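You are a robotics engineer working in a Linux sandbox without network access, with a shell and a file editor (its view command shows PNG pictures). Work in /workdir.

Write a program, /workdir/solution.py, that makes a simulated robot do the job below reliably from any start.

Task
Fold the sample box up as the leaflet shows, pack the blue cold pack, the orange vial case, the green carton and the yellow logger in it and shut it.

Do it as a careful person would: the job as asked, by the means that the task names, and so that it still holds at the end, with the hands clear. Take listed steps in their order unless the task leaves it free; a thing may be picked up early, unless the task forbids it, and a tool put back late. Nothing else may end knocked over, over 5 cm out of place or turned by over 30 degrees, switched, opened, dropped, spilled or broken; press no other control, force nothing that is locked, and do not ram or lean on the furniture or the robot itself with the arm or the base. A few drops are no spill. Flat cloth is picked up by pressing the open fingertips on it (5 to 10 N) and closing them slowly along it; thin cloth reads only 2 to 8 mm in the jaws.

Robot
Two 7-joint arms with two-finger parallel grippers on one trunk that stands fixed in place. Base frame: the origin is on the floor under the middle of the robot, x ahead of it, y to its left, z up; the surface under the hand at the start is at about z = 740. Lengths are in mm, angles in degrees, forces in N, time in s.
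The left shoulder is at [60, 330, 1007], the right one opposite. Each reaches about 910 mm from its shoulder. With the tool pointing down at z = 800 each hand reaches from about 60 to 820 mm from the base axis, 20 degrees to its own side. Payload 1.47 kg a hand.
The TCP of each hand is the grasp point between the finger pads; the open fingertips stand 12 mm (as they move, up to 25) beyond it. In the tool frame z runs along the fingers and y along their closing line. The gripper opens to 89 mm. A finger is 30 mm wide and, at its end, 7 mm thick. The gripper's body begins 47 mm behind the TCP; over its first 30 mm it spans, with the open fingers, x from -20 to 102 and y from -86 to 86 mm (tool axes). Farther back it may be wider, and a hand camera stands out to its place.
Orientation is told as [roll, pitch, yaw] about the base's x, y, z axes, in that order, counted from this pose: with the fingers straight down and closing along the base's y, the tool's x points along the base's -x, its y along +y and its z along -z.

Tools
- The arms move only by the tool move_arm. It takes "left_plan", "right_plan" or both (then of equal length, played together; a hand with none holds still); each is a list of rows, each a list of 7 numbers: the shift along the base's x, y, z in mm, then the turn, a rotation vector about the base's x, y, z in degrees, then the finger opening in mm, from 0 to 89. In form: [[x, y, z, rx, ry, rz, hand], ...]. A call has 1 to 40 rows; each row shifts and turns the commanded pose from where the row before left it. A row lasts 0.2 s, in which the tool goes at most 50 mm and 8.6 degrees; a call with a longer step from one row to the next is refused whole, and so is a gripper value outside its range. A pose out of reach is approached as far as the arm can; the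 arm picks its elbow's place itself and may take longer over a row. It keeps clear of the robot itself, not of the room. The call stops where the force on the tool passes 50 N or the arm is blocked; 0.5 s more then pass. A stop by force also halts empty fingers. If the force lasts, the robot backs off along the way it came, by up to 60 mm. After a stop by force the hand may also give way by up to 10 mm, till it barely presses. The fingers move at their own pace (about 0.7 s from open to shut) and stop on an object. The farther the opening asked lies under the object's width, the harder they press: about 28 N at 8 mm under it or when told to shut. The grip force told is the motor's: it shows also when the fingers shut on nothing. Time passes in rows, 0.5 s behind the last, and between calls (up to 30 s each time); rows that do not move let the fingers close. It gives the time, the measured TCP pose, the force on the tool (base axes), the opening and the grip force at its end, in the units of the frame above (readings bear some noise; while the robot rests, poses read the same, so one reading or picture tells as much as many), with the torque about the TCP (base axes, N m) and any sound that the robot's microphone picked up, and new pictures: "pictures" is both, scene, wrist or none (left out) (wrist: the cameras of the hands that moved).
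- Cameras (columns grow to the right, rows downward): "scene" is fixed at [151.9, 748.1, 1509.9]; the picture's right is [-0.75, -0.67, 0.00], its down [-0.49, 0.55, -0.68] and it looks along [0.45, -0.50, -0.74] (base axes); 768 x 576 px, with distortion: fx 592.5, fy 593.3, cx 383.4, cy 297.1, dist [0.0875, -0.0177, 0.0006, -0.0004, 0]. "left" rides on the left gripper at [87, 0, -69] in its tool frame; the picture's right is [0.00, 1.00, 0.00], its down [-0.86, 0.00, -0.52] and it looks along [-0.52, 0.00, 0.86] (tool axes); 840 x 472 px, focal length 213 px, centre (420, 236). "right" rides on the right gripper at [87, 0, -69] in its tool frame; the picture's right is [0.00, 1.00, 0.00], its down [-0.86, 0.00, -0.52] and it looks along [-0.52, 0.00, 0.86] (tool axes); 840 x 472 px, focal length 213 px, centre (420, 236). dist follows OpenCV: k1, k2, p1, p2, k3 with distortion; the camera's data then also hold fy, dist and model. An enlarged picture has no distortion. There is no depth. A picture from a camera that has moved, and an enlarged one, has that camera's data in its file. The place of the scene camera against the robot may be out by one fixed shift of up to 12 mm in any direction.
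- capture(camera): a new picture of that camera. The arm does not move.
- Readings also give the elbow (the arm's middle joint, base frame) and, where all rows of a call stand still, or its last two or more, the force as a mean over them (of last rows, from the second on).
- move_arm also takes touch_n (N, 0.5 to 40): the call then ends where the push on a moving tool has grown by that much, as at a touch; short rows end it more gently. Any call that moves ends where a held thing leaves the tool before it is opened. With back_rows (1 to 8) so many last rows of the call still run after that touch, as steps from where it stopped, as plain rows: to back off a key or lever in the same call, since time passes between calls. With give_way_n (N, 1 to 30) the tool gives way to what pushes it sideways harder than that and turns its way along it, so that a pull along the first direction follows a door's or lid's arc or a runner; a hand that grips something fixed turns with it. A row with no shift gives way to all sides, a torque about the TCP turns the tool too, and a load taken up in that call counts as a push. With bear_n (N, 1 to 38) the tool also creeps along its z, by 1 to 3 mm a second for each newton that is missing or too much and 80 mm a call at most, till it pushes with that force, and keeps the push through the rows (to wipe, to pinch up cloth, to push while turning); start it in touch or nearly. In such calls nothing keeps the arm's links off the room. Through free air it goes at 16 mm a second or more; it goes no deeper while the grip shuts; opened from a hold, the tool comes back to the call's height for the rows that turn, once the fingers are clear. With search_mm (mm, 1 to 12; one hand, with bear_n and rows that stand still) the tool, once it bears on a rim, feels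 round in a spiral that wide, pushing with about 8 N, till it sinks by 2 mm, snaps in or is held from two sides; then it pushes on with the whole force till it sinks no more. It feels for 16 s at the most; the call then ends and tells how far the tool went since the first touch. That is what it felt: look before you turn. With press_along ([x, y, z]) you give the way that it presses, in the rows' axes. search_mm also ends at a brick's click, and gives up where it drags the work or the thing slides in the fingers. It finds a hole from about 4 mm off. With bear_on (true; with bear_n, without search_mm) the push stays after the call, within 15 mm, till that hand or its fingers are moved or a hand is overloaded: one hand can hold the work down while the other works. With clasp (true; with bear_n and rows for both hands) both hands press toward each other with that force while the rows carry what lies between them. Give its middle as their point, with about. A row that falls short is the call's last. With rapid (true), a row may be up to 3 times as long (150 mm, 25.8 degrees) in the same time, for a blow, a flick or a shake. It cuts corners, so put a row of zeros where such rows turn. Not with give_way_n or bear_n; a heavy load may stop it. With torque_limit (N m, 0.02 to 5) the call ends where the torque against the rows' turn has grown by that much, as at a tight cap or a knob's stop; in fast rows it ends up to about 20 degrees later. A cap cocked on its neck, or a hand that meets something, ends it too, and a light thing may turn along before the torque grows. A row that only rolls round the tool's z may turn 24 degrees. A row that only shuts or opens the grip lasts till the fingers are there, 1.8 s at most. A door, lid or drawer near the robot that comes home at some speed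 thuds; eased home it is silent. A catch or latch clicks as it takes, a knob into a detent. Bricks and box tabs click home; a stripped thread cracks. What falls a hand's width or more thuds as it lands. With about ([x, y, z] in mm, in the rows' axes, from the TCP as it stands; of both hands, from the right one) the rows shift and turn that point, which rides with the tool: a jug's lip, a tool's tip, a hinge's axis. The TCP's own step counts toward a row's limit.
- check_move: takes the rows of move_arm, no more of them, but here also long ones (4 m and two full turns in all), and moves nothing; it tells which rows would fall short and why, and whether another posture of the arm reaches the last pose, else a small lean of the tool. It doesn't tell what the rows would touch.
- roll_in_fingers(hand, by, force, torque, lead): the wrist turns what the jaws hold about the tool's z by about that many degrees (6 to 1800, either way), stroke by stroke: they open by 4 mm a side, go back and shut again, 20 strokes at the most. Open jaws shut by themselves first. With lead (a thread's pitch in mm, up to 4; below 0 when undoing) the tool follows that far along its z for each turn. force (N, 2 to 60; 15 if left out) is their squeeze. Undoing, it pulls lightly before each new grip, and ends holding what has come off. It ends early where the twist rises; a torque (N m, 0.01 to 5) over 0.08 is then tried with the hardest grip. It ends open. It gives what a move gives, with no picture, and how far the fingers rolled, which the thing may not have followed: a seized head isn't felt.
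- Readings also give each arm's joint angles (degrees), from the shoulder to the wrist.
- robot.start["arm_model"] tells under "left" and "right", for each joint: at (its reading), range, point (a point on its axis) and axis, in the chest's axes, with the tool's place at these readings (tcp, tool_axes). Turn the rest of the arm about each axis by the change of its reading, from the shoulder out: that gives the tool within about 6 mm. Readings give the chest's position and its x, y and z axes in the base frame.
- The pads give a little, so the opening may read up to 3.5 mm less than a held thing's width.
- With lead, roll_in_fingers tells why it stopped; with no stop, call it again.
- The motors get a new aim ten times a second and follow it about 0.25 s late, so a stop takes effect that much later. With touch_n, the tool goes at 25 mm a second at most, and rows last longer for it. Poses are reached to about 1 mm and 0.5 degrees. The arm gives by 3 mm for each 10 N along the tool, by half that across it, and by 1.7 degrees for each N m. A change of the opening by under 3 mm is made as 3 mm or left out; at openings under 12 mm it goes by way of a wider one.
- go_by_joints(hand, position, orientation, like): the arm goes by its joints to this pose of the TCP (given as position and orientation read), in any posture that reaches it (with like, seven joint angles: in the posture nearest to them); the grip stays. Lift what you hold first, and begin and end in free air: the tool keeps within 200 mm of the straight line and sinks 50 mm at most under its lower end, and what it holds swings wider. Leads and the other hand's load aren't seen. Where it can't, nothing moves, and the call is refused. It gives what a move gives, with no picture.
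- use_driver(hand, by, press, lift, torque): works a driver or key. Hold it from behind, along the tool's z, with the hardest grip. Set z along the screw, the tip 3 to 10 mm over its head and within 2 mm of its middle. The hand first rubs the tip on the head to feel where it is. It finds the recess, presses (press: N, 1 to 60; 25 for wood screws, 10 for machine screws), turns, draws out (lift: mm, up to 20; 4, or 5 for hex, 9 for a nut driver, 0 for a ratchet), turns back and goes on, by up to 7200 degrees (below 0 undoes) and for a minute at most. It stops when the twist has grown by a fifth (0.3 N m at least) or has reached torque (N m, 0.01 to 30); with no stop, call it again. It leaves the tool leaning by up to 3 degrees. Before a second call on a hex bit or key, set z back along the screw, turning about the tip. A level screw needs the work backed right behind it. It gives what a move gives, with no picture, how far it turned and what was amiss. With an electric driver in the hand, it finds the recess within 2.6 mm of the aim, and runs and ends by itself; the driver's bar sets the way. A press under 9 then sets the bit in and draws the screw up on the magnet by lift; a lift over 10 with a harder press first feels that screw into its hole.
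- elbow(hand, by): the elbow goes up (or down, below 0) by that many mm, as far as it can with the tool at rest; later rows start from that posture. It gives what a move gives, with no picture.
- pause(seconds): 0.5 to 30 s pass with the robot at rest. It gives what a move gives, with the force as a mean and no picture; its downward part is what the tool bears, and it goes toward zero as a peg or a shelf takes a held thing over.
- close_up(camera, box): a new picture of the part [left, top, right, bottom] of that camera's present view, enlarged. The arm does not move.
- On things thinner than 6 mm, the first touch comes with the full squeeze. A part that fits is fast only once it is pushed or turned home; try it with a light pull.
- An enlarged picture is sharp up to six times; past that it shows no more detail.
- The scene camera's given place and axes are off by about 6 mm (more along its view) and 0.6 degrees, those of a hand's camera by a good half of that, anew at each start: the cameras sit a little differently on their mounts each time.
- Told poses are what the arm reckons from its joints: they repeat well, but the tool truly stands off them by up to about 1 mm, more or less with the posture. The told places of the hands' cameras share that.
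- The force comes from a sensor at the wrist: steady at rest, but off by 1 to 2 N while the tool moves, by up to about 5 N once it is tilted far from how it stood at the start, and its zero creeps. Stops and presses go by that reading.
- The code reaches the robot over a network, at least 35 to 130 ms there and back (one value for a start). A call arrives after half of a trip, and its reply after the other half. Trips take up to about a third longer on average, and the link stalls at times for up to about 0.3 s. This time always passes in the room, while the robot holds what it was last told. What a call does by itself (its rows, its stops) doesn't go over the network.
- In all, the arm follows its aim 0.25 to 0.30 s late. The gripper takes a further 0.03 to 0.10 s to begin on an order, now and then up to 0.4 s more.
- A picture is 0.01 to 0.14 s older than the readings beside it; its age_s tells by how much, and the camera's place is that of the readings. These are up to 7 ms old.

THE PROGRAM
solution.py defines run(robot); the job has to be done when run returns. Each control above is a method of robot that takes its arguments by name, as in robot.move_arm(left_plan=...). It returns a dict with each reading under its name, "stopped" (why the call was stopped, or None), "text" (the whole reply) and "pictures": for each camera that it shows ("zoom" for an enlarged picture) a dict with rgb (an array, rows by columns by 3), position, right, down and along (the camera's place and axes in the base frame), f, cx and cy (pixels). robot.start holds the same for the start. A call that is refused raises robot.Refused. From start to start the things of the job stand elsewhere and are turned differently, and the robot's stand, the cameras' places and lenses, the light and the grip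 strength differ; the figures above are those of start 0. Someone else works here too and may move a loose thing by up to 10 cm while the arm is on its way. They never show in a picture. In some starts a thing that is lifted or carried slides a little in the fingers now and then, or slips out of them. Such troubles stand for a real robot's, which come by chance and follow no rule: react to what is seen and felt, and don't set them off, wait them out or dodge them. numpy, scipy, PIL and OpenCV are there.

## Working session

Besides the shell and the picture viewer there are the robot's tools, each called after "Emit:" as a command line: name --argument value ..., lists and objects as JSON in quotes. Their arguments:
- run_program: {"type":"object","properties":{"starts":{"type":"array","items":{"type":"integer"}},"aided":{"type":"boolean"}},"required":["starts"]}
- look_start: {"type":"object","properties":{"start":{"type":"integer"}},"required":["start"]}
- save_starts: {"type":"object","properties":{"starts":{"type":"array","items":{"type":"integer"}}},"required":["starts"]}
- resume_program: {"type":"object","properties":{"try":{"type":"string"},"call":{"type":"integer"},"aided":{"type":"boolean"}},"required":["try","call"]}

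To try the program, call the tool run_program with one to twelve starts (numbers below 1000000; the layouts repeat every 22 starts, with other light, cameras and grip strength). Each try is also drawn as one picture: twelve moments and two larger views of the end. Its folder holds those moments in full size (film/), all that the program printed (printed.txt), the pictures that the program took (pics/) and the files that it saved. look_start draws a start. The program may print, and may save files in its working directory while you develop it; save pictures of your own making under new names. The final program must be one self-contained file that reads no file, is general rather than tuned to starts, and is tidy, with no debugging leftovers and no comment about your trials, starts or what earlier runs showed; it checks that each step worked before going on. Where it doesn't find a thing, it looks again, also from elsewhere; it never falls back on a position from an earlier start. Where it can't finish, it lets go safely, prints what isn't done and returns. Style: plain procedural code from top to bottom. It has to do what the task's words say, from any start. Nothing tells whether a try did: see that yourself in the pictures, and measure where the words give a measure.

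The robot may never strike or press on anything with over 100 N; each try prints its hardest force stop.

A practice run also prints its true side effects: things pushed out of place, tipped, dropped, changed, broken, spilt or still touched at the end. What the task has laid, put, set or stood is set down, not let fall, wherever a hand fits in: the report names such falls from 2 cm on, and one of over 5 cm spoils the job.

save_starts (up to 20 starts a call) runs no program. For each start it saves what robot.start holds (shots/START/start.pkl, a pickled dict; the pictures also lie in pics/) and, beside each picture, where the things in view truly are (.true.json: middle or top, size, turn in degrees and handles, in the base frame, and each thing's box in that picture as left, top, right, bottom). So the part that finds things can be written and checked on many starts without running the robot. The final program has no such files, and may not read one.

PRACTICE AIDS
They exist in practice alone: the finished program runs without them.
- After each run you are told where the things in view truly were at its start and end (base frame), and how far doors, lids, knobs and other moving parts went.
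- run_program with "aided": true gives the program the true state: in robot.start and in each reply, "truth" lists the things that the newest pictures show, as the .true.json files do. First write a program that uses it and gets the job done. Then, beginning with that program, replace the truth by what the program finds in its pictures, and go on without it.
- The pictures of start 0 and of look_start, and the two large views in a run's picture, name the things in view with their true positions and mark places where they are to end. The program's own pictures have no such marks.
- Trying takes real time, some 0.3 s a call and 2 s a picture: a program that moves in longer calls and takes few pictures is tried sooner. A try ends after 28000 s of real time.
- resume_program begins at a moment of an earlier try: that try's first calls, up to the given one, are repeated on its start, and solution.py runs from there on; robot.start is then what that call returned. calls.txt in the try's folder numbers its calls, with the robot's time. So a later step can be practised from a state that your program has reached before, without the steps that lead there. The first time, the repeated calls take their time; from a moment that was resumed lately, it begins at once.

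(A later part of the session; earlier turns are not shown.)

View /workdir/tmp/a.png

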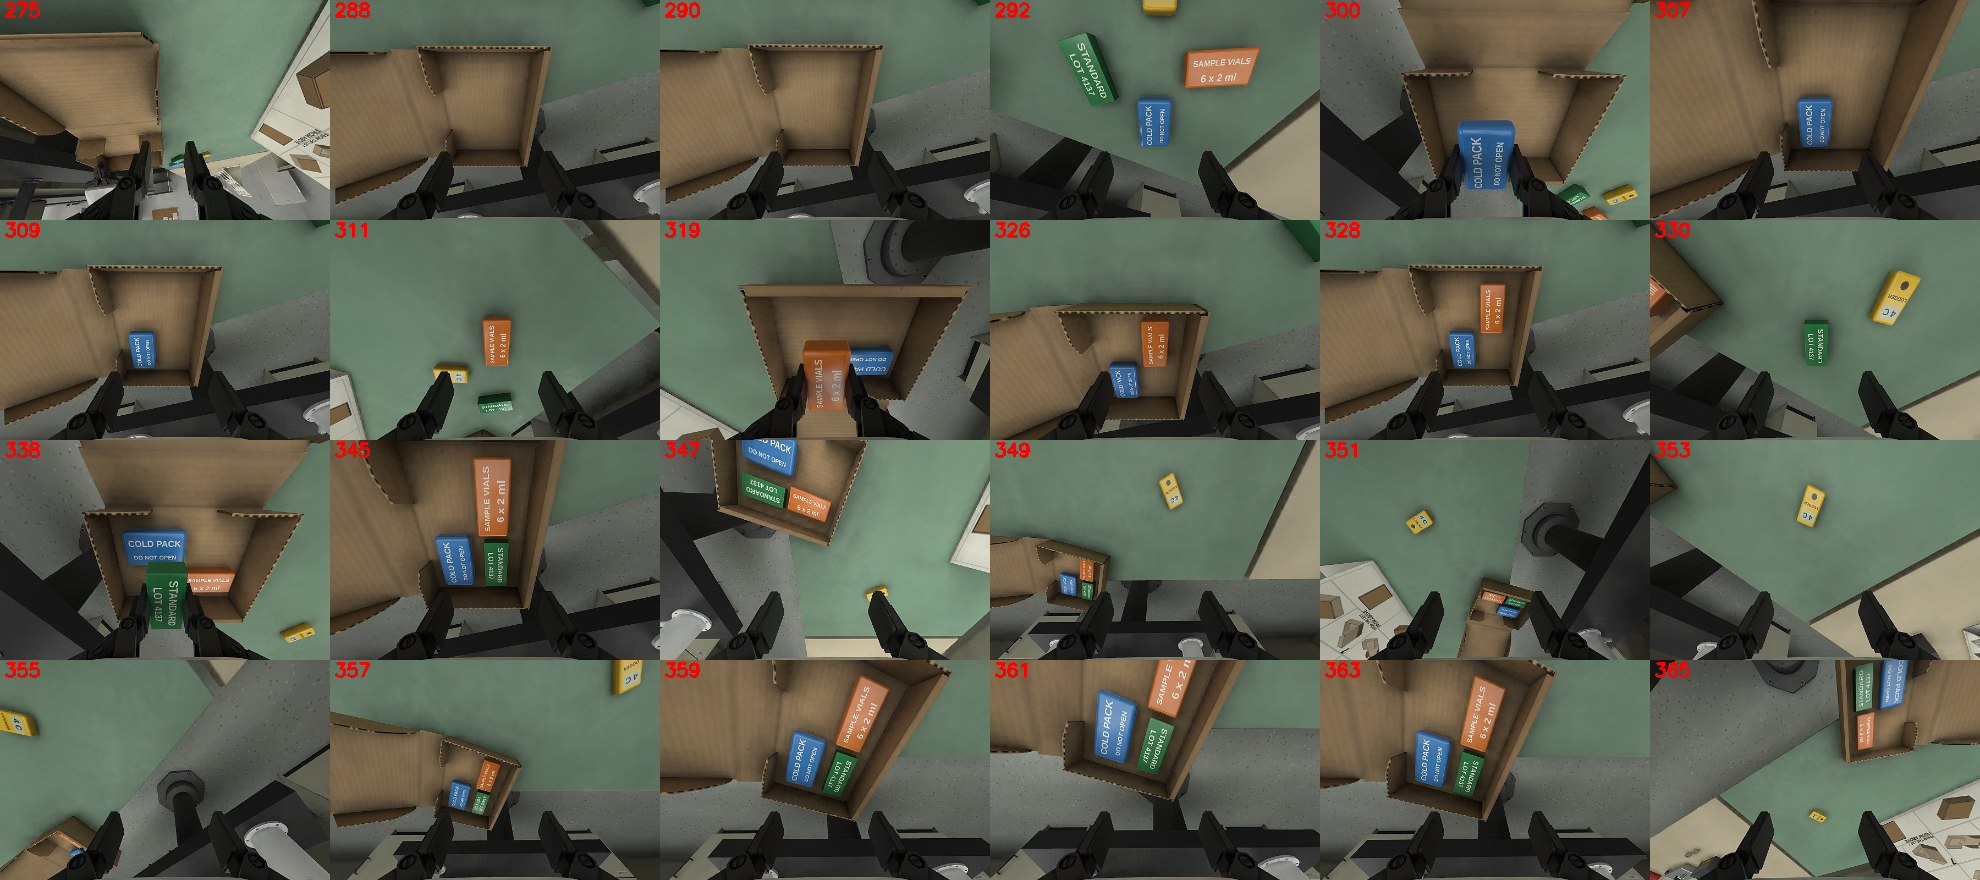

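```bash
cd /workdir && wc -l dev/p*.py && cat dev/p1_core.py
```

```text
  235 dev/p1_core.py
  432 dev/p2_vision.py
  263 dev/p3_things.py
  338 dev/p4_fold.py
  132 dev/p5_lid.py
   43 dev/p6_run.py
 1443 total
"""Fold the sample box, pack its four things and shut it.

The hands' cameras fit a model of the creased blank to its outline and find the things by colour and shape.
One hand holds the card while the other folds it in the leaflet's order; STEPS, at the end, lists the job.

Box frame: u across the blank, v toward the lid, z up from the table; origin in the middle of the base.
The box's place is (x, y, yaw); a fold is the angle by which a panel is turned up against its parent.
A pose is (x, y, z, yaw, lean_x, lean_y, opening); the lean tells where the wrist stands off the vertical.
"""
import re
from itertools import product
from types import SimpleNamespace

import cv2
import numpy as np
from scipy.optimize import least_squares
from scipy.spatial.transform import Rotation

DOWN = np.diag([-1.0, 1.0, -1.0])
SIDE = {"left": 1, "right": -1}
SHOULDER = {"left": np.array([60.0, 330.0]), "right": np.array([60.0, -330.0])}
CAMERA_OUT = {"left": 270, "right": -270}  # yaw that turns a hand's camera away from the other hand
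PARKING = {"left": (450.0, 500.0), "right": (480.0, -150.0)}
REACH = 708.0  # mm from shoulder to wrist that the arm is asked for at most
TABLE = 740.0

state = SimpleNamespace(
    robot=None,
    now={},  # the latest readings
    aim={},  # each hand's last commanded pose
    clicked=False,  # whether a click has been heard
    carried=None,  # the thing in the right hand
    gain={},  # each camera's colour balance
    mount={hand: np.zeros(6) for hand in SIDE},  # each camera's shift and turn off its told place
    top=None,  # outline of the table
    free=None,  # map of where the table is bare
    box=None,  # the box's place
    folds={},  # each panel's fold
    loose=set())  # the panels that are creased but not held in place


class Failed(Exception):
    """A step could not be done."""


# ---------------------------------------------------------------- geometry

def turn(x, y, z):
    return Rotation.from_rotvec([x, y, z], degrees=True).as_matrix()


def unit(angle):
    return np.array([np.cos(np.radians(angle)), np.sin(np.radians(angle))])


def heading(vector):
    return np.degrees(np.arctan2(vector[1], vector[0]))


def wrap(angle, period=360):
    return (angle + period / 2) % period - period / 2


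def axes(pose):
    return turn(-pose[5], pose[4], 0) @ turn(0, 0, pose[3]) @ DOWN


def tip_length(opening):
    return np.interp(opening, [0, 20, 45, 60, 70, 89], [25, 25, 23, 20.5, 18, 12])


def tip_pose(point, yaw, opening, lean=(0, 0), finger=None):
    """Pose with the fingertips' middle at point, or the pad edge of the finger lying toward `finger`."""
    pose = np.array([0, 0, 0, yaw, *lean, opening], float)
    tool = axes(pose)
    across = 0 if finger is None else np.sign(tool[:2, 1] @ finger) * opening / 2
    pose[:3] = point - tool @ [0, across, tip_length(opening)]
    return pose


def box_axes():
    return turn(0, 0, state.box[2])


def box_point(u, v, z):
    return np.array([*state.box[:2], TABLE]) + box_axes() @ [u, v, z]


def in_box(points):
    """(u, v) of points given in the base frame."""
    return (points[..., :2] - state.box[:2]) @ box_axes()[:2, :2]


def box_pose(point, yaw, opening, lean=(0, 0), finger=None):
    """tip_pose with everything given in the box frame."""
    flat = box_axes()[:2, :2]
    return tip_pose(box_point(*point), yaw + state.box[2], opening, flat @ lean,
                    None if finger is None else flat @ finger)


def shifted(pose, x=0.0, y=0.0, z=0.0):
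    return pose + [x, y, z, 0, 0, 0, 0]


def opened(pose, opening):
    return np.array([*pose[:6], opening])


def at_least(pose, height):
    return shifted(pose, z=max(0.0, TABLE + height - pose[2]))


def carried_along(pose, was, now):
    """The pose that stands to the box at `now` as this one did at `was`."""
    spin = turn(0, 0, now[2] - was[2])[:2, :2]
    spot = spin @ (pose[:2] - was[:2]) + now[:2]
    return np.array([*spot, pose[2], pose[3] + now[2] - was[2], *(spin @ pose[4:6]), pose[6]])


def stretch(hand, pose):
    """How far the wrist stands from the shoulder."""
    return np.linalg.norm(pose[:3] - 272 * axes(pose)[:, 2] - [*SHOULDER[hand], 1007])


def within_reach(hand, pose):
    """The pose, leant about its fingertips toward the shoulder if the arm is too short for it."""
    tip = pose[:3] + tip_length(pose[6]) * axes(pose)[:, 2]
    toward = unit(heading(SHOULDER[hand] - pose[:2]))
    for extra in range(30):
        leant = tip_pose(tip, pose[3], pose[6], pose[4:6] + extra * toward)
        if stretch(hand, leant) < REACH + 8:
            break
    return leant


# ---------------------------------------------------------------- moving

def note(reply):
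    state.now.update(reply)
    state.clicked |= bool(re.search(r"heard:.*click", reply.get("text", "")))
    return reply


def measured(hand):
    """The hand's pose as read; its yaw is counted on as the wrist is wound."""
    position = np.array(state.now[hand + "_position"])
    tool = Rotation.from_euler("xyz", state.now[hand + "_orientation"], degrees=True).as_matrix()
    lean = np.degrees(np.arccos(min(1, tool[2, 2]))) * unit(heading(tool[:2, 2]))
    yaw = heading((turn(lean[1], -lean[0], 0) @ tool)[:2, 0])
    wound = SIDE[hand] * (state.now[hand + "_joint angles"][6] + 180) + heading(position[:2] - SHOULDER[hand])
    opening = state.aim[hand][6] if hand in state.aim else round(state.now[hand + "_grip_width"])
    return np.array([*position, wound + wrap(yaw - wound), *lean, opening])


def force(hand):
    return np.array(state.now[hand + "_ft_force"])


def move(hand, *poses, step=45.0, loaded=False, still=0, **options):
    """Go through the poses; returns why the arm stopped early, if it did.

    With loaded, the way starts at the last aim, so that a push is kept up. The robot also halts
    when card that was only pressed or pushed leaves the fingers; from there the way is taken up again.
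    """
    last = state.aim[hand] if loaded else measured(hand)
    poses = [within_reach(hand, pose) for pose in poses]
    rows, ahead = [], []
    for index, pose in enumerate(poses):
        change = pose - last
        swing = abs(change[3]) + np.hypot(*change[4:6])
        count = int(max(1, np.ceil(np.linalg.norm(change[:3]) / step), np.ceil(swing / 8)))
        for goal in np.linspace(last, pose, count + 1)[1:]:
            spin = Rotation.from_matrix(axes(goal) @ axes(last).T).as_rotvec(degrees=True)
            rows.append([*map(float, goal[:3] - last[:3]), *map(float, spin), float(pose[6])])
            ahead.append(poses[index:])
            last = goal
    rows += [[0.0] * 6 + [float(last[6])]] * still
    state.aim[hand] = last
    for first in range(0, len(rows), 40):
        reply = note(state.robot.move_arm(**{hand + "_plan": rows[first:first + 40]}, **options))
        why = reply["stopped"] or ("out of reach" if "out of reach" in reply["text"] else None)
        if why:
            state.aim[hand] = measured(hand)
            row = re.search(r"row (\d+)", why)
            if row and "held thing" in why and state.carried is None:
                rest = ahead[first + int(row[1]) - 1:]
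                return move(hand, *(rest[0] if rest else [last]), step=step, still=still, **options)
            return why
    return None


def touch(hand, way, newtons=2.0, step=1.5):
    """Creep along way until the tool meets something; tells whether it did."""
    return move(hand, shifted(measured(hand), *way), step=step, touch_n=newtons) is not None


def grip(hand, opening, loaded=False):
    move(hand, opened(state.aim[hand] if loaded else measured(hand), opening), loaded=loaded)


def glide(hand, *poses, **options):
    """A move through free air."""
    if move(hand, *poses, **options):
        raise Failed("the %s arm was stopped on its way" % hand)


def rise(hand, height):
    glide(hand, at_least(measured(hand), height))


def travel(hand, pose, height=110.0):
    """Go up, over and down to the pose."""
    start = measured(hand)
    height = max(height, min(start[2], pose[2]) - TABLE)
    glide(hand, *[at_least(end, height) for end in (start, pose) if end[2] < TABLE + height - 1], pose)


def park(hand):
    pose = measured(hand)
    travel(hand, tip_pose(np.array([*PARKING[hand], TABLE + 200]), pose[3], pose[6]), height=130)


def unfold_arm(hand, pose):
    """Bring the arm to a pose in free air, elbow up and in line with the hand."""
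    bearing = heading(pose[:2] - SHOULDER[hand])
    like = [-SIDE[hand] * bearing, 20, 0, 100, 0, 60, SIDE[hand] * (pose[3] - bearing) - 180]
    orientation = Rotation.from_matrix(axes(pose) @ DOWN).as_euler("xyz", degrees=True)
    note(state.robot.go_by_joints(hand=hand, position=pose[:3].tolist(), orientation=orientation.tolist(),
                                  like=[float(angle) for angle in like]))
    state.aim[hand] = measured(hand)


def wait(seconds):
    note(state.robot.pause(seconds=seconds))
```

```bash
cd /workdir && cat dev/p4_fold.py
```

```text
# ---------------------------------------------------------------- folding

ACROSS, ALONG = np.array([1.0, 0.0]), np.array([0.0, 1.0])
OTHER = {"left": "right", "right": "left"}
GIVE = 0.6  # mm that a fingertip yields sideways for each newton


def holder(hand, u, v, lean=25, turned=0):
    """Pose of a shut hand that is about to hold the card down, leaning away from the other hand."""
    return box_pose((u, v, 22), CAMERA_OUT[hand] + turned, 0, lean * unit(90 * SIDE[hand] + turned))


def hold(hand, pose):
    """Press the card on the table. The push is slanted to make up for the way the arm bends under it."""
    slant = 0.3 * unit(heading(SHOULDER[hand] - pose[:2])) * (stretch(hand, pose) / REACH) ** 2
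    approach(hand, pose, height=130)
    for newtons in (31, 28, 25):
        touched = touch(hand, (0, 0, -24), 4)
        if touched and not move(hand, still=4, bear_n=newtons, bear_on=True, press_along=[*slant, -1]):
            return
        rise(hand, pose[2] - TABLE)
    raise Failed("the card could not be held down")


def flap(name, crease, inward, length, yaw, spring=1.5, most=173, curl=0.04):
    """A panel to be folded.

    It pushes back on the finger with `spring` N at least, can go over by `most` degrees,
    and gets shorter by `curl` mm for each degree that it is lifted by its edge.
    """
    return SimpleNamespace(name=name, crease=np.array(crease, float), inward=np.array(inward, float), length=length,
                           yaw=yaw, spring=spring, most=most, curl=curl)


def flap_pose(part, out, z, opening, tilt):
    """Pose with the working pad's edge `out` mm outside the crease and z above the table."""
    return box_pose((*(part.crease - out * part.inward), z), part.yaw, opening, -tilt * part.inward, -part.inward)


def flap_contact(part, angle):
    """Where the pad's edge stands (out, z) to hold the flap at that angle."""
    cos, sin = unit(angle)
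    below = np.interp(angle, [45, 90], [10, 14])
    if angle <= 90:
        return part.length * cos + np.interp(angle, [45, 90], [-5, 0]), max(1.0, part.length * sin - below)
    radius = part.length - below
    return radius * cos + 1.5 * sin, 1.5 + radius * sin - 1.5 * cos


def pry(hand, part):
    """Lift a flat flap by the pad's friction on its edge, far enough for it to stay off the table.

    A finger that rides over the edge comes in lower the next time; one that slips off it pushes harder.
    """
    def push():
        felt = force(hand) - free
        return -felt @ inward - 0.35 * max(0.0, felt[2]) * (measured(hand)[2] < TABLE + 16)

    def press_on(by):
        move(hand, shifted(state.aim[hand], *(by * inward)), loaded=True, step=3, still=3)

    slips, sink = 0, 0.0
    for attempt in range(12):
        squeeze, low = 13.5 + 0.5 * min(slips, 4), (0.5, 0.0, 1.1)[slips % 3] - sink
        approach(hand, flap_pose(part, part.length + 6, 6, 89, 3), *state.loose & {part.name}, height=105)
        if attempt and state.folds[part.name] > 14:
            return
        move(hand, still=2)
        inward, free, held_at = box_axes() @ [*part.inward, 0], force(hand), measured(OTHER[hand])[:2]
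        way = [flap_pose(part, part.length + out, z, 89, 3) for out, z in ((6, low), (0, low), (-5, low - 1))]
        move(hand, *way, step=3, still=3)
        for _ in range(2):
            if push() < 2:
                press_on(2.5)
        for _ in range(3):
            if 1.5 < push() < squeeze - 1.2:
                press_on(GIVE * (squeeze - push()))
        if push() < 3:
            sink = min(sink + 1.2, 3.0)
            continue
        angles = 44 * np.linspace(0, 1, 11) ** 1.5
        radii = part.length - GIVE * squeeze - part.curl * angles
        arc = [shifted(state.aim[hand], *((radii[0] - radius * cos) * inward + [0, 0, (radius + 3) * sin]))
               for radius, cos, sin in zip(radii, *unit(angles))]
        move(hand, *arc, loaded=True, still=3)
        lifted = push() > 1.8
        move(hand, shifted(state.aim[hand], *(-40 * inward)), loaded=True, step=12)
        state.box = state.box + [*(measured(OTHER[hand])[:2] - held_at), 0]
        state.loose.add(part.name)
        if lifted:
            state.folds[part.name] = 15.0
            return
        slips += 1
    raise Failed("the %s would not come off the table" % part.name)


def push_up(hand, part, angle):
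    """Push a flap over to the angle, prying it off the table first if need be; returns the way back."""
    angles = np.linspace(10, angle, int(angle / 6))
    for _ in range(3):
        if state.folds[part.name] < 8:
            pry(hand, part)
        way = [flap_pose(part, *flap_contact(part, a), 60 if a < 70 else 30, 5) for a in angles]
        outside = flap_pose(part, part.length + 8, 30, 60, 5)
        if np.linalg.norm(measured(hand)[:2] - outside[:2]) > 55 or measured(hand)[2] > TABLE + 100:
            travel(hand, outside, height=105)
        glide(hand, outside, still=2)
        free = force(hand)
        glide(hand, shifted(outside, z=-28.5), *way, still=2)
        if np.linalg.norm(force(hand) - free) >= part.spring:
            return [pose for pose, a in zip(way, angles) if a >= 0.5 * angle][::-2]
        state.folds[part.name] = 0.0
    raise Failed("the %s slips off the finger" % part.name)


def set_fold(hand, part, angle, seconds, least, stand):
    """Fold the flap to the angle and keep it there, so that its crease sets before it springs back.

    That is done again, further and longer, till the flap is seen from `stand` to rest at `least` degrees or more.
    """
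    riders = [name for name, panel in PANELS.items() if panel.parent == part.name]
    for _ in range(4):
        back = push_up(hand, part, angle)
        wait(seconds)
        glide(hand, *back, shifted(back[-1], z=60), loaded=True)
        state.folds[part.name] = 0.57 * angle - 2
        state.loose.update(riders)
        travel(hand, box_pose(stand, part.yaw, 89))
        look_at_box(hand, part.name, *riders)
        if state.folds[part.name] >= least:
            return
        angle, seconds = min(part.most, angle + 2 + 1.5 * (least - state.folds[part.name])), min(30, 1.5 * seconds)
    raise Failed("the %s keeps springing back" % part.name)


def side_wall(sign, facing=1):
    return flap(FLANK[sign] + " side", (101.5 * sign, 20 * facing), -sign * ACROSS, 52.5, 180 + 90 * facing)


def carry_box(hand, *places):
    """Slide the box, pinched by a wall, through the places (x, y, yaw)."""
    start, was = shifted(measured(hand), z=1.5), state.box
    stops = [was, *places]
    way = [carried_along(start, was, place) for first, last in zip(stops, stops[1:])
           for place in np.linspace(first, last, 2 + int(abs(last[2] - first[2]) / 4))[1:]]
    glide(hand, *way, step=20)
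    state.box = np.array(places[-1], float)


def work_places():
    """The blank's way to where both hands reach all of it; one that lies the wrong way round is swung about first."""
    edge = state.top[:, 0].min()
    x = np.clip(edge + 85, 525, 550)
    y = np.interp(x, [525, 550], [232, 212])
    swing = [(max(500, edge + 60), y, yaw) for yaw in (state.box[2], 0) if state.box[2] > 60]
    return [np.array(place, float) for place in (*swing, (x, y, 0))]


def clear_the_way():
    places = work_places()
    taken = swept([state.box, *places], 6) | swept(places[-1:] * 2, 40)
    for item in sorted(THINGS, key=lambda each: each.at[1]):
        put_aside(item, taken)


def stands_at(place):
    return np.linalg.norm(state.box[:2] - place[:2]) < 35 and abs(wrap(state.box[2] - place[2])) < 10


def slide_blank():
    """Stand the nearer side up where the blank lies and slide the blank by it, unless someone has just moved it."""
    was, facing = state.box, 1 if state.box[2] < 90 else -1
    turned = 90 * (facing - 1) - 0.5 * wrap(state.box[2], 180)
    short = np.clip(stretch("right", holder("right", 0, -50 * facing, turned=turned)) - REACH, 0, 35)
    hold("right", holder("right", -short * facing, -50 * facing, turned=turned))
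    part = side_wall(-facing, facing)
    travel("left", flap_pose(part, part.length, 110, 89, 0))
    look_at_box("left")
    if not stands_at(was):
        park("right")
        return
    push_up("left", part, 90)
    glide("left", box_pose((*part.crease, 30), part.yaw, 10), loaded=True)
    grip("left", 0)
    state.folds[part.name] = 55.0
    park("right")
    carry_box("left", *work_places())
    glide("left", box_pose((*(part.crease - 22 * part.inward), 30), part.yaw, 64), step=6, still=2)
    travel("left", box_pose((0, 60, 130), 270, 89))
    look_at_box("left", part.name)


def bring_to_work_place():
    for _ in range(4):
        clear_the_way()
        slide_blank()
        if stands_at(work_places()[-1]):
            return
        park("left")
    raise Failed("the blank could not be slid to its place")


def raise_sides():
    hold("right", holder("right", 0, -50))
    for sign in FLANK:
        set_fold("left", side_wall(sign), 164.5 + 1.5 * sign, 10, 87, (0, 50, 110))
        state.folds[FLANK[sign] + " front ear"] = state.folds[FLANK[sign] + " back ear"]


def sweep_ear(hand, sign, angle):
    """Sweep an ear from that angle round its crease with the inner finger, then squeeze it toward its wall."""
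    end = SIDE[hand]

    def pose(u, v, opening, z=10.0):
        return box_pose((sign * u, end * v, z), CAMERA_OUT[hand], opening, 15 * end * ALONG, -sign * ACROSS)

    folds = np.linspace(np.clip(angle - 35, -110, -40), -10, 6)
    behind = [pose(114.5 - 46 * sin, 66 + 46 * cos, 20) for cos, sin in map(unit, folds)]
    way = []
    for fold in np.linspace(0, 120, 11):
        cos, sin = unit(fold)
        u = 102.5 - 44 * sin + np.interp(fold, [0, 70, 110], [14, 7, -3])
        way.append(pose(u, 93 + 44 * cos, max(20, 5 * np.ceil((126 - u) / 5))))
    squeeze = [pose(103 - opening, v, opening) for opening, v in ((32, 58), (24, 52), (20, 50))]
    travel(hand, shifted(behind[0], z=60))
    glide(hand, *behind, *way, *squeeze, still=2)
    wait(3)
    clear = pose(70, 98, 60)
    glide(hand, way[-1], way[-3], clear, shifted(clear, z=80), loaded=True)


def fold_two_ears(hand):
    """The left hand does the back ears and the right hand the front ears, till neither is seen to stand out."""
    ears = {"%s %s ear" % (FLANK[sign], END[SIDE[hand]]): sign for sign in (1, -1)}
    for _ in range(7):
        travel(hand, box_pose((0, 80 * SIDE[hand], 120), CAMERA_OUT[hand], 89))
        look_at_box(hand, *ears)
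        name = next((name for name in ears if state.folds[name] < 60), None)
        if name is None:
            state.folds.update(dict.fromkeys(ears, 90.0))
            state.loose -= set(ears)
            return
        sweep_ear(hand, ears[name], state.folds[name])
        state.folds[name] = 90.0
    raise Failed("the %s would not stay in" % name)


def fold_ears():
    fold_two_ears("left")
    park("right")
    hold("left", holder("left", 0, 58, lean=12))
    fold_two_ears("right")


def roll_inner_wall(part):
    """The leading finger rolls the inner wall over the ears while the other comes to back the front wall."""
    outline = np.array([[0, 0], [7, 0], [13, 11]]) @ turn(0, 0, 25)[:2, :2].T

    def leading(crease, angle, radius):
        along, normal = unit(180 - angle), unit(270 - angle)
        v, z = crease + radius * along + (1.5 + np.max(-outline @ normal)) * normal
        return box_pose((0, v, z), -180, 55, -25 * ALONG, ALONG)

    rising = [leading(np.array([-81.5, 1.5]), angle, 92) for angle in np.linspace(35, 90, 8)]
    curling = [leading(np.array([-80.0, 54.5]), angle, 39) for angle in np.linspace(100, 180, 9)]
    travel("right", shifted(rising[0], *(box_axes() @ [0, -25, 0])), height=150)
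    glide("right", *rising, *curling)
    for z, opening, tilt in ((36, 45, 25), (33, 41, 12), (31, 36, 0), (23, 30, 0), (12, 29, 0)):
        move("right", flap_pose(part, 1, z, opening, tilt), loaded=True, step=4)
    for attempt in range(4):
        for out, z, opening in ((1, -attempt, 26), (1, 8, 18), (-3.5, 8, 0)):
            move("right", flap_pose(part, out, z, opening, 0), loaded=True, step=4, still=2)
        if state.now["right_grip_width"] < 13:
            grip("right", 22)
            return
    raise Failed("the inner wall would not go home")


def press_tabs_home():
    """Stroke the pinched wall down to lead the tabs into their slots, then press on its top, till they click."""
    for _ in range(4):
        glide("right", box_pose((0, -78, 34), -180, 22))
        grip("right", 0)
        move("right", still=6, bear_n=26, press_along=[0, 0, -1])
        move("right", shifted(measured("right"), z=14))
        grip("right", 30)
        rise("right", 105)
        glide("right", box_pose((0, -77, 72), -180, 0), still=2)
        touch("right", (0, 0, -22), 4)
        move("right", still=6, bear_n=28, press_along=[0, 0, -1])
        rise("right", 125)
        if state.clicked:
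            return
        grip("right", 22)
    raise Failed("the tabs would not click into their slots")


def close_front():
    part = flap("front wall", (0, -81.5), ALONG, 111, -180, spring=0, most=92, curl=0.2)
    set_fold("right", part, 92, 10, 26, (0, -100, 140))
    state.clicked = False
    roll_inner_wall(part)
    press_tabs_home()
    state.loose.clear()
    state.folds.update(dict.fromkeys(("near side", "far side", "front wall", "wall top", "inner wall"), 90.0))
    park("left")
    look_at_tray()


def slide_tray():
    """Slide the tray by its front wall to where the right hand reaches the lid, unless it stands there."""
    place = work_places()[-1] - [0, 120, 0]
    for _ in range(4):
        if stands_at(place):
            return
        travel("right", box_pose((0, -78, 30), -180, 40))
        grip("right", 0)
        carry_box("right", place)
        grip("right", 40)
        look_at_tray()
    raise Failed("the tray could not be slid to its place")


def lid_wing(sign, v):
    return flap(FLANK[sign] + " wing", (97 * sign, v), -sign * ACROSS, 44, 270)


def fold_wings_and_flap():
    """The right hand holds the lid down while the left one creases its three flaps."""
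    slide_tray()
    hold("right", holder("right", 0, 168))
    for sign in FLANK:
        pry("left", lid_wing(sign, 215))
        set_fold("left", lid_wing(sign, 245), 170, 8, 89, (0, 270, 110))
    set_fold("left", flap("flap", (0, 288), -ALONG, 42, 180), 120, 3, 50, (0, 265, 110))
    park("right")
```

```bash
cd /workdir && cat dev/p5_lid.py dev/p6_run.py
```

```text
# ---------------------------------------------------------------- the lid

def lid_point(total, radius, off=0.0):
    """(v, z) of a point on the lid, or `off` mm outside it, when back wall and then lid have turned by `total`."""
    hinge = np.array([81.5, 1.5]) + 53 * unit(min(total, 90))
    return hinge + radius * unit(total) + off * unit(total - 90)


def hold_side_wall():
    approach("right", box_pose((-101.5, -30, 40), -270, 35, -42 * ALONG), height=130)
    grip("right", 0)


def let_go_side_wall():
    grip("right", 30)
    glide("right", *[shifted(measured("right"), *(box_axes() @ [0, v, 70])) for v in (-70, -115)])


def lift_lid(lying):
    """Lift the lid by its far wing from the angle it lies at, which creases the back wall."""
    def pose(total, opening):
        return box_pose((94, *lid_point(total, 100, -24)), 270, opening, (30 - total) * ALONG - 8 * ACROSS)

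    hold_side_wall()
    approach("left", pose(lying, 35), height=130)
    grip("left", 0)
    glide("left", *[pose(total, 0) for total in np.linspace(lying, 85, 18)], still=2)
    wait(5)
    glide("left", *[pose(total, 0) for total in np.linspace(80, 40, 9)], loaded=True)
    grip("left", 35)
    glide("left", shifted(measured("left"), *(-70 * axes(measured("left"))[:, 2])))
    rise("left", 260)
    let_go_side_wall()
    park("left")


def raise_back_wall():
    for _ in range(3):
        lift_lid(max(0.0, state.folds["back wall"]))
        state.folds["back wall"] = 32.0
        state.loose.add("back wall")
        look_at_tray()
        if state.folds["back wall"] > 18:
            return
    raise Failed("the back wall would not come up")


def push_pose(total):
    """The left hand pushing the lid; it turns and opens on the way, to go over into the straddle."""
    radius, off = np.interp(total, [128, 145], [120, 80]), np.interp(total, [0, 50, 120, 145], [25, 15, 4, 1.5])
    v, z = lid_point(total, radius, off)
    return box_pose((0, v, max(z, 22)), np.interp(total, [70, 120], [270, 180]), np.interp(total, [100, 125], [20, 89]),
                    40 * ALONG, ACROSS - ALONG)


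def straddle_pose(total):
    """The left hand with one finger on the lid and the other behind the back wall."""
    behind = np.array([84.0, 42.0])
    points = np.array([lid_point(total, radius, 1.5) for radius in np.arange(60, 100, 0.2)]) - behind
    front = points[np.argmin(abs(np.linalg.norm(points, axis=1) - 89))]
    return box_pose((0, *behind), 180, 89, wrap(180 - heading(front)) * ALONG, ALONG)


def tuck_pose(v, z, lean):
    return box_pose((0, v, z), -270, 50, -lean * ALONG)


def swing_lid_over():
    """Push the lid, which first stands the back wall up and then bends at its own crease."""
    hold_side_wall()
    travel("left", shifted(push_pose(15), y=70), height=240)
    glide("left", *map(push_pose, np.arange(15, 129, 4)), still=2)
    let_go_side_wall()
    state.folds.update({"back wall": 90.0, "lid": 38.0})
    state.loose.add("lid")
    see_box("right")
    glide("left", *map(push_pose, np.linspace(131, 143, 5)))


def swing_sprung_lid_over():
    """A creased lid would bend too soon, so the back wall is pushed up, with the right hand backing the tray."""
    def pose(v, opening):
        return box_pose((0, v, 42), 180, opening, 72 * ALONG, ALONG)

    travel("right", tuck_pose(-115, 22, 35))
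    glide("right", tuck_pose(-97, 22, 35), step=6)
    travel("left", pose(180, 0), height=240)
    over = map(straddle_pose, np.linspace(112, 146, 9))
    glide("left", pose(90, 0), pose(89, 20), pose(87, 55), *over, step=8, still=2)
    glide("right", tuck_pose(-140, 30, 35), tuck_pose(-150, 100, 30))


def tuck_lid_in():
    """The left hand brings the lid down while the right one bends its flap in behind the front wall."""
    glide("left", *map(straddle_pose, np.linspace(146, 160, 6)), still=2)
    state.folds.update({"back wall": 90.0, "lid": 70.0})
    see_box("right")
    travel("right", tuck_pose(-122, 72, 0), height=95)
    glide("right", tuck_pose(-105, 67, 0), tuck_pose(-93, 61, 5), tuck_pose(-80, 60, 14), step=6, still=2)
    glide("left", *map(straddle_pose, (162, 164, 166, 167)), still=2)
    glide("right", tuck_pose(-110, 70, 14), tuck_pose(-150, 100, 30))
    glide("left", *map(straddle_pose, np.linspace(170, 180.5, 6)), still=2)
    wait(20)
    down = measured("left")
    glide("left", shifted(down, y=4, z=10), shifted(down, y=4, z=100), step=15)
    park("left")


def lid_is_down():
    """Look whether the lid lies shut, stands ajar or has sprung wide open."""
    for height in (110, 170, 230):
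        travel("right", box_pose((40, -140, height), -180, 89))
        for angle, scanned in ((90.0, ["lid"]), (55.0, ["back wall", "lid"])):
            state.folds.update({"back wall": angle, "lid": angle})
            if see_box("right", scanned):
                return state.folds["back wall"] + state.folds["lid"] > 178
    raise Failed("the lid could not be made out")


def shut_lid():
    """Shut the lid, and see after a while that it has stayed down."""
    for swing in (swing_lid_over, swing_sprung_lid_over, swing_sprung_lid_over):
        slide_tray()
        swing()
        tuck_lid_in()
        wait(10)
        if lid_is_down():
            park("right")
            return
    raise Failed("the lid keeps springing open")


# ---------------------------------------------------------------- the job

def pack_things():
    """Pack the things, then see that the later ones have not shifted the earlier."""
    for item in THINGS + THINGS[:-1]:
        pack(item)


def let_go():
    """Set down what is still held and take both hands clear."""
    if state.carried is not None:
        touch("right", (0, 0, TABLE - measured("right")[2]), 4, step=5)
    for hand in SIDE:
        grip(hand, min(89, state.now[hand + "_grip_width"] + 20))
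        move(hand, at_least(measured(hand), 200))


STEPS = [("find the box and the things", survey),
         ("bring the box within reach", bring_to_work_place),
         ("raise the sides", raise_sides),
         ("fold the ears in", fold_ears),
         ("fold the front wall over", close_front),
         ("fold the lid's wings and flap", fold_wings_and_flap),
         ("raise the back wall", raise_back_wall),
         ("pack the things", pack_things),
         ("shut the lid", shut_lid)]


def run(robot):
    state.robot = robot
    note(robot.start)
    for hand in SIDE:
        state.aim[hand] = measured(hand)
    for number, (_, step) in enumerate(STEPS):
        try:
            step()
        except (Failed, robot.Refused) as trouble:
            let_go()
            print("Stopped: %s. Not done: %s." % (trouble, "; ".join(name for name, _ in STEPS[number:])))
            return
    print("The box is folded, packed and shut.")
```

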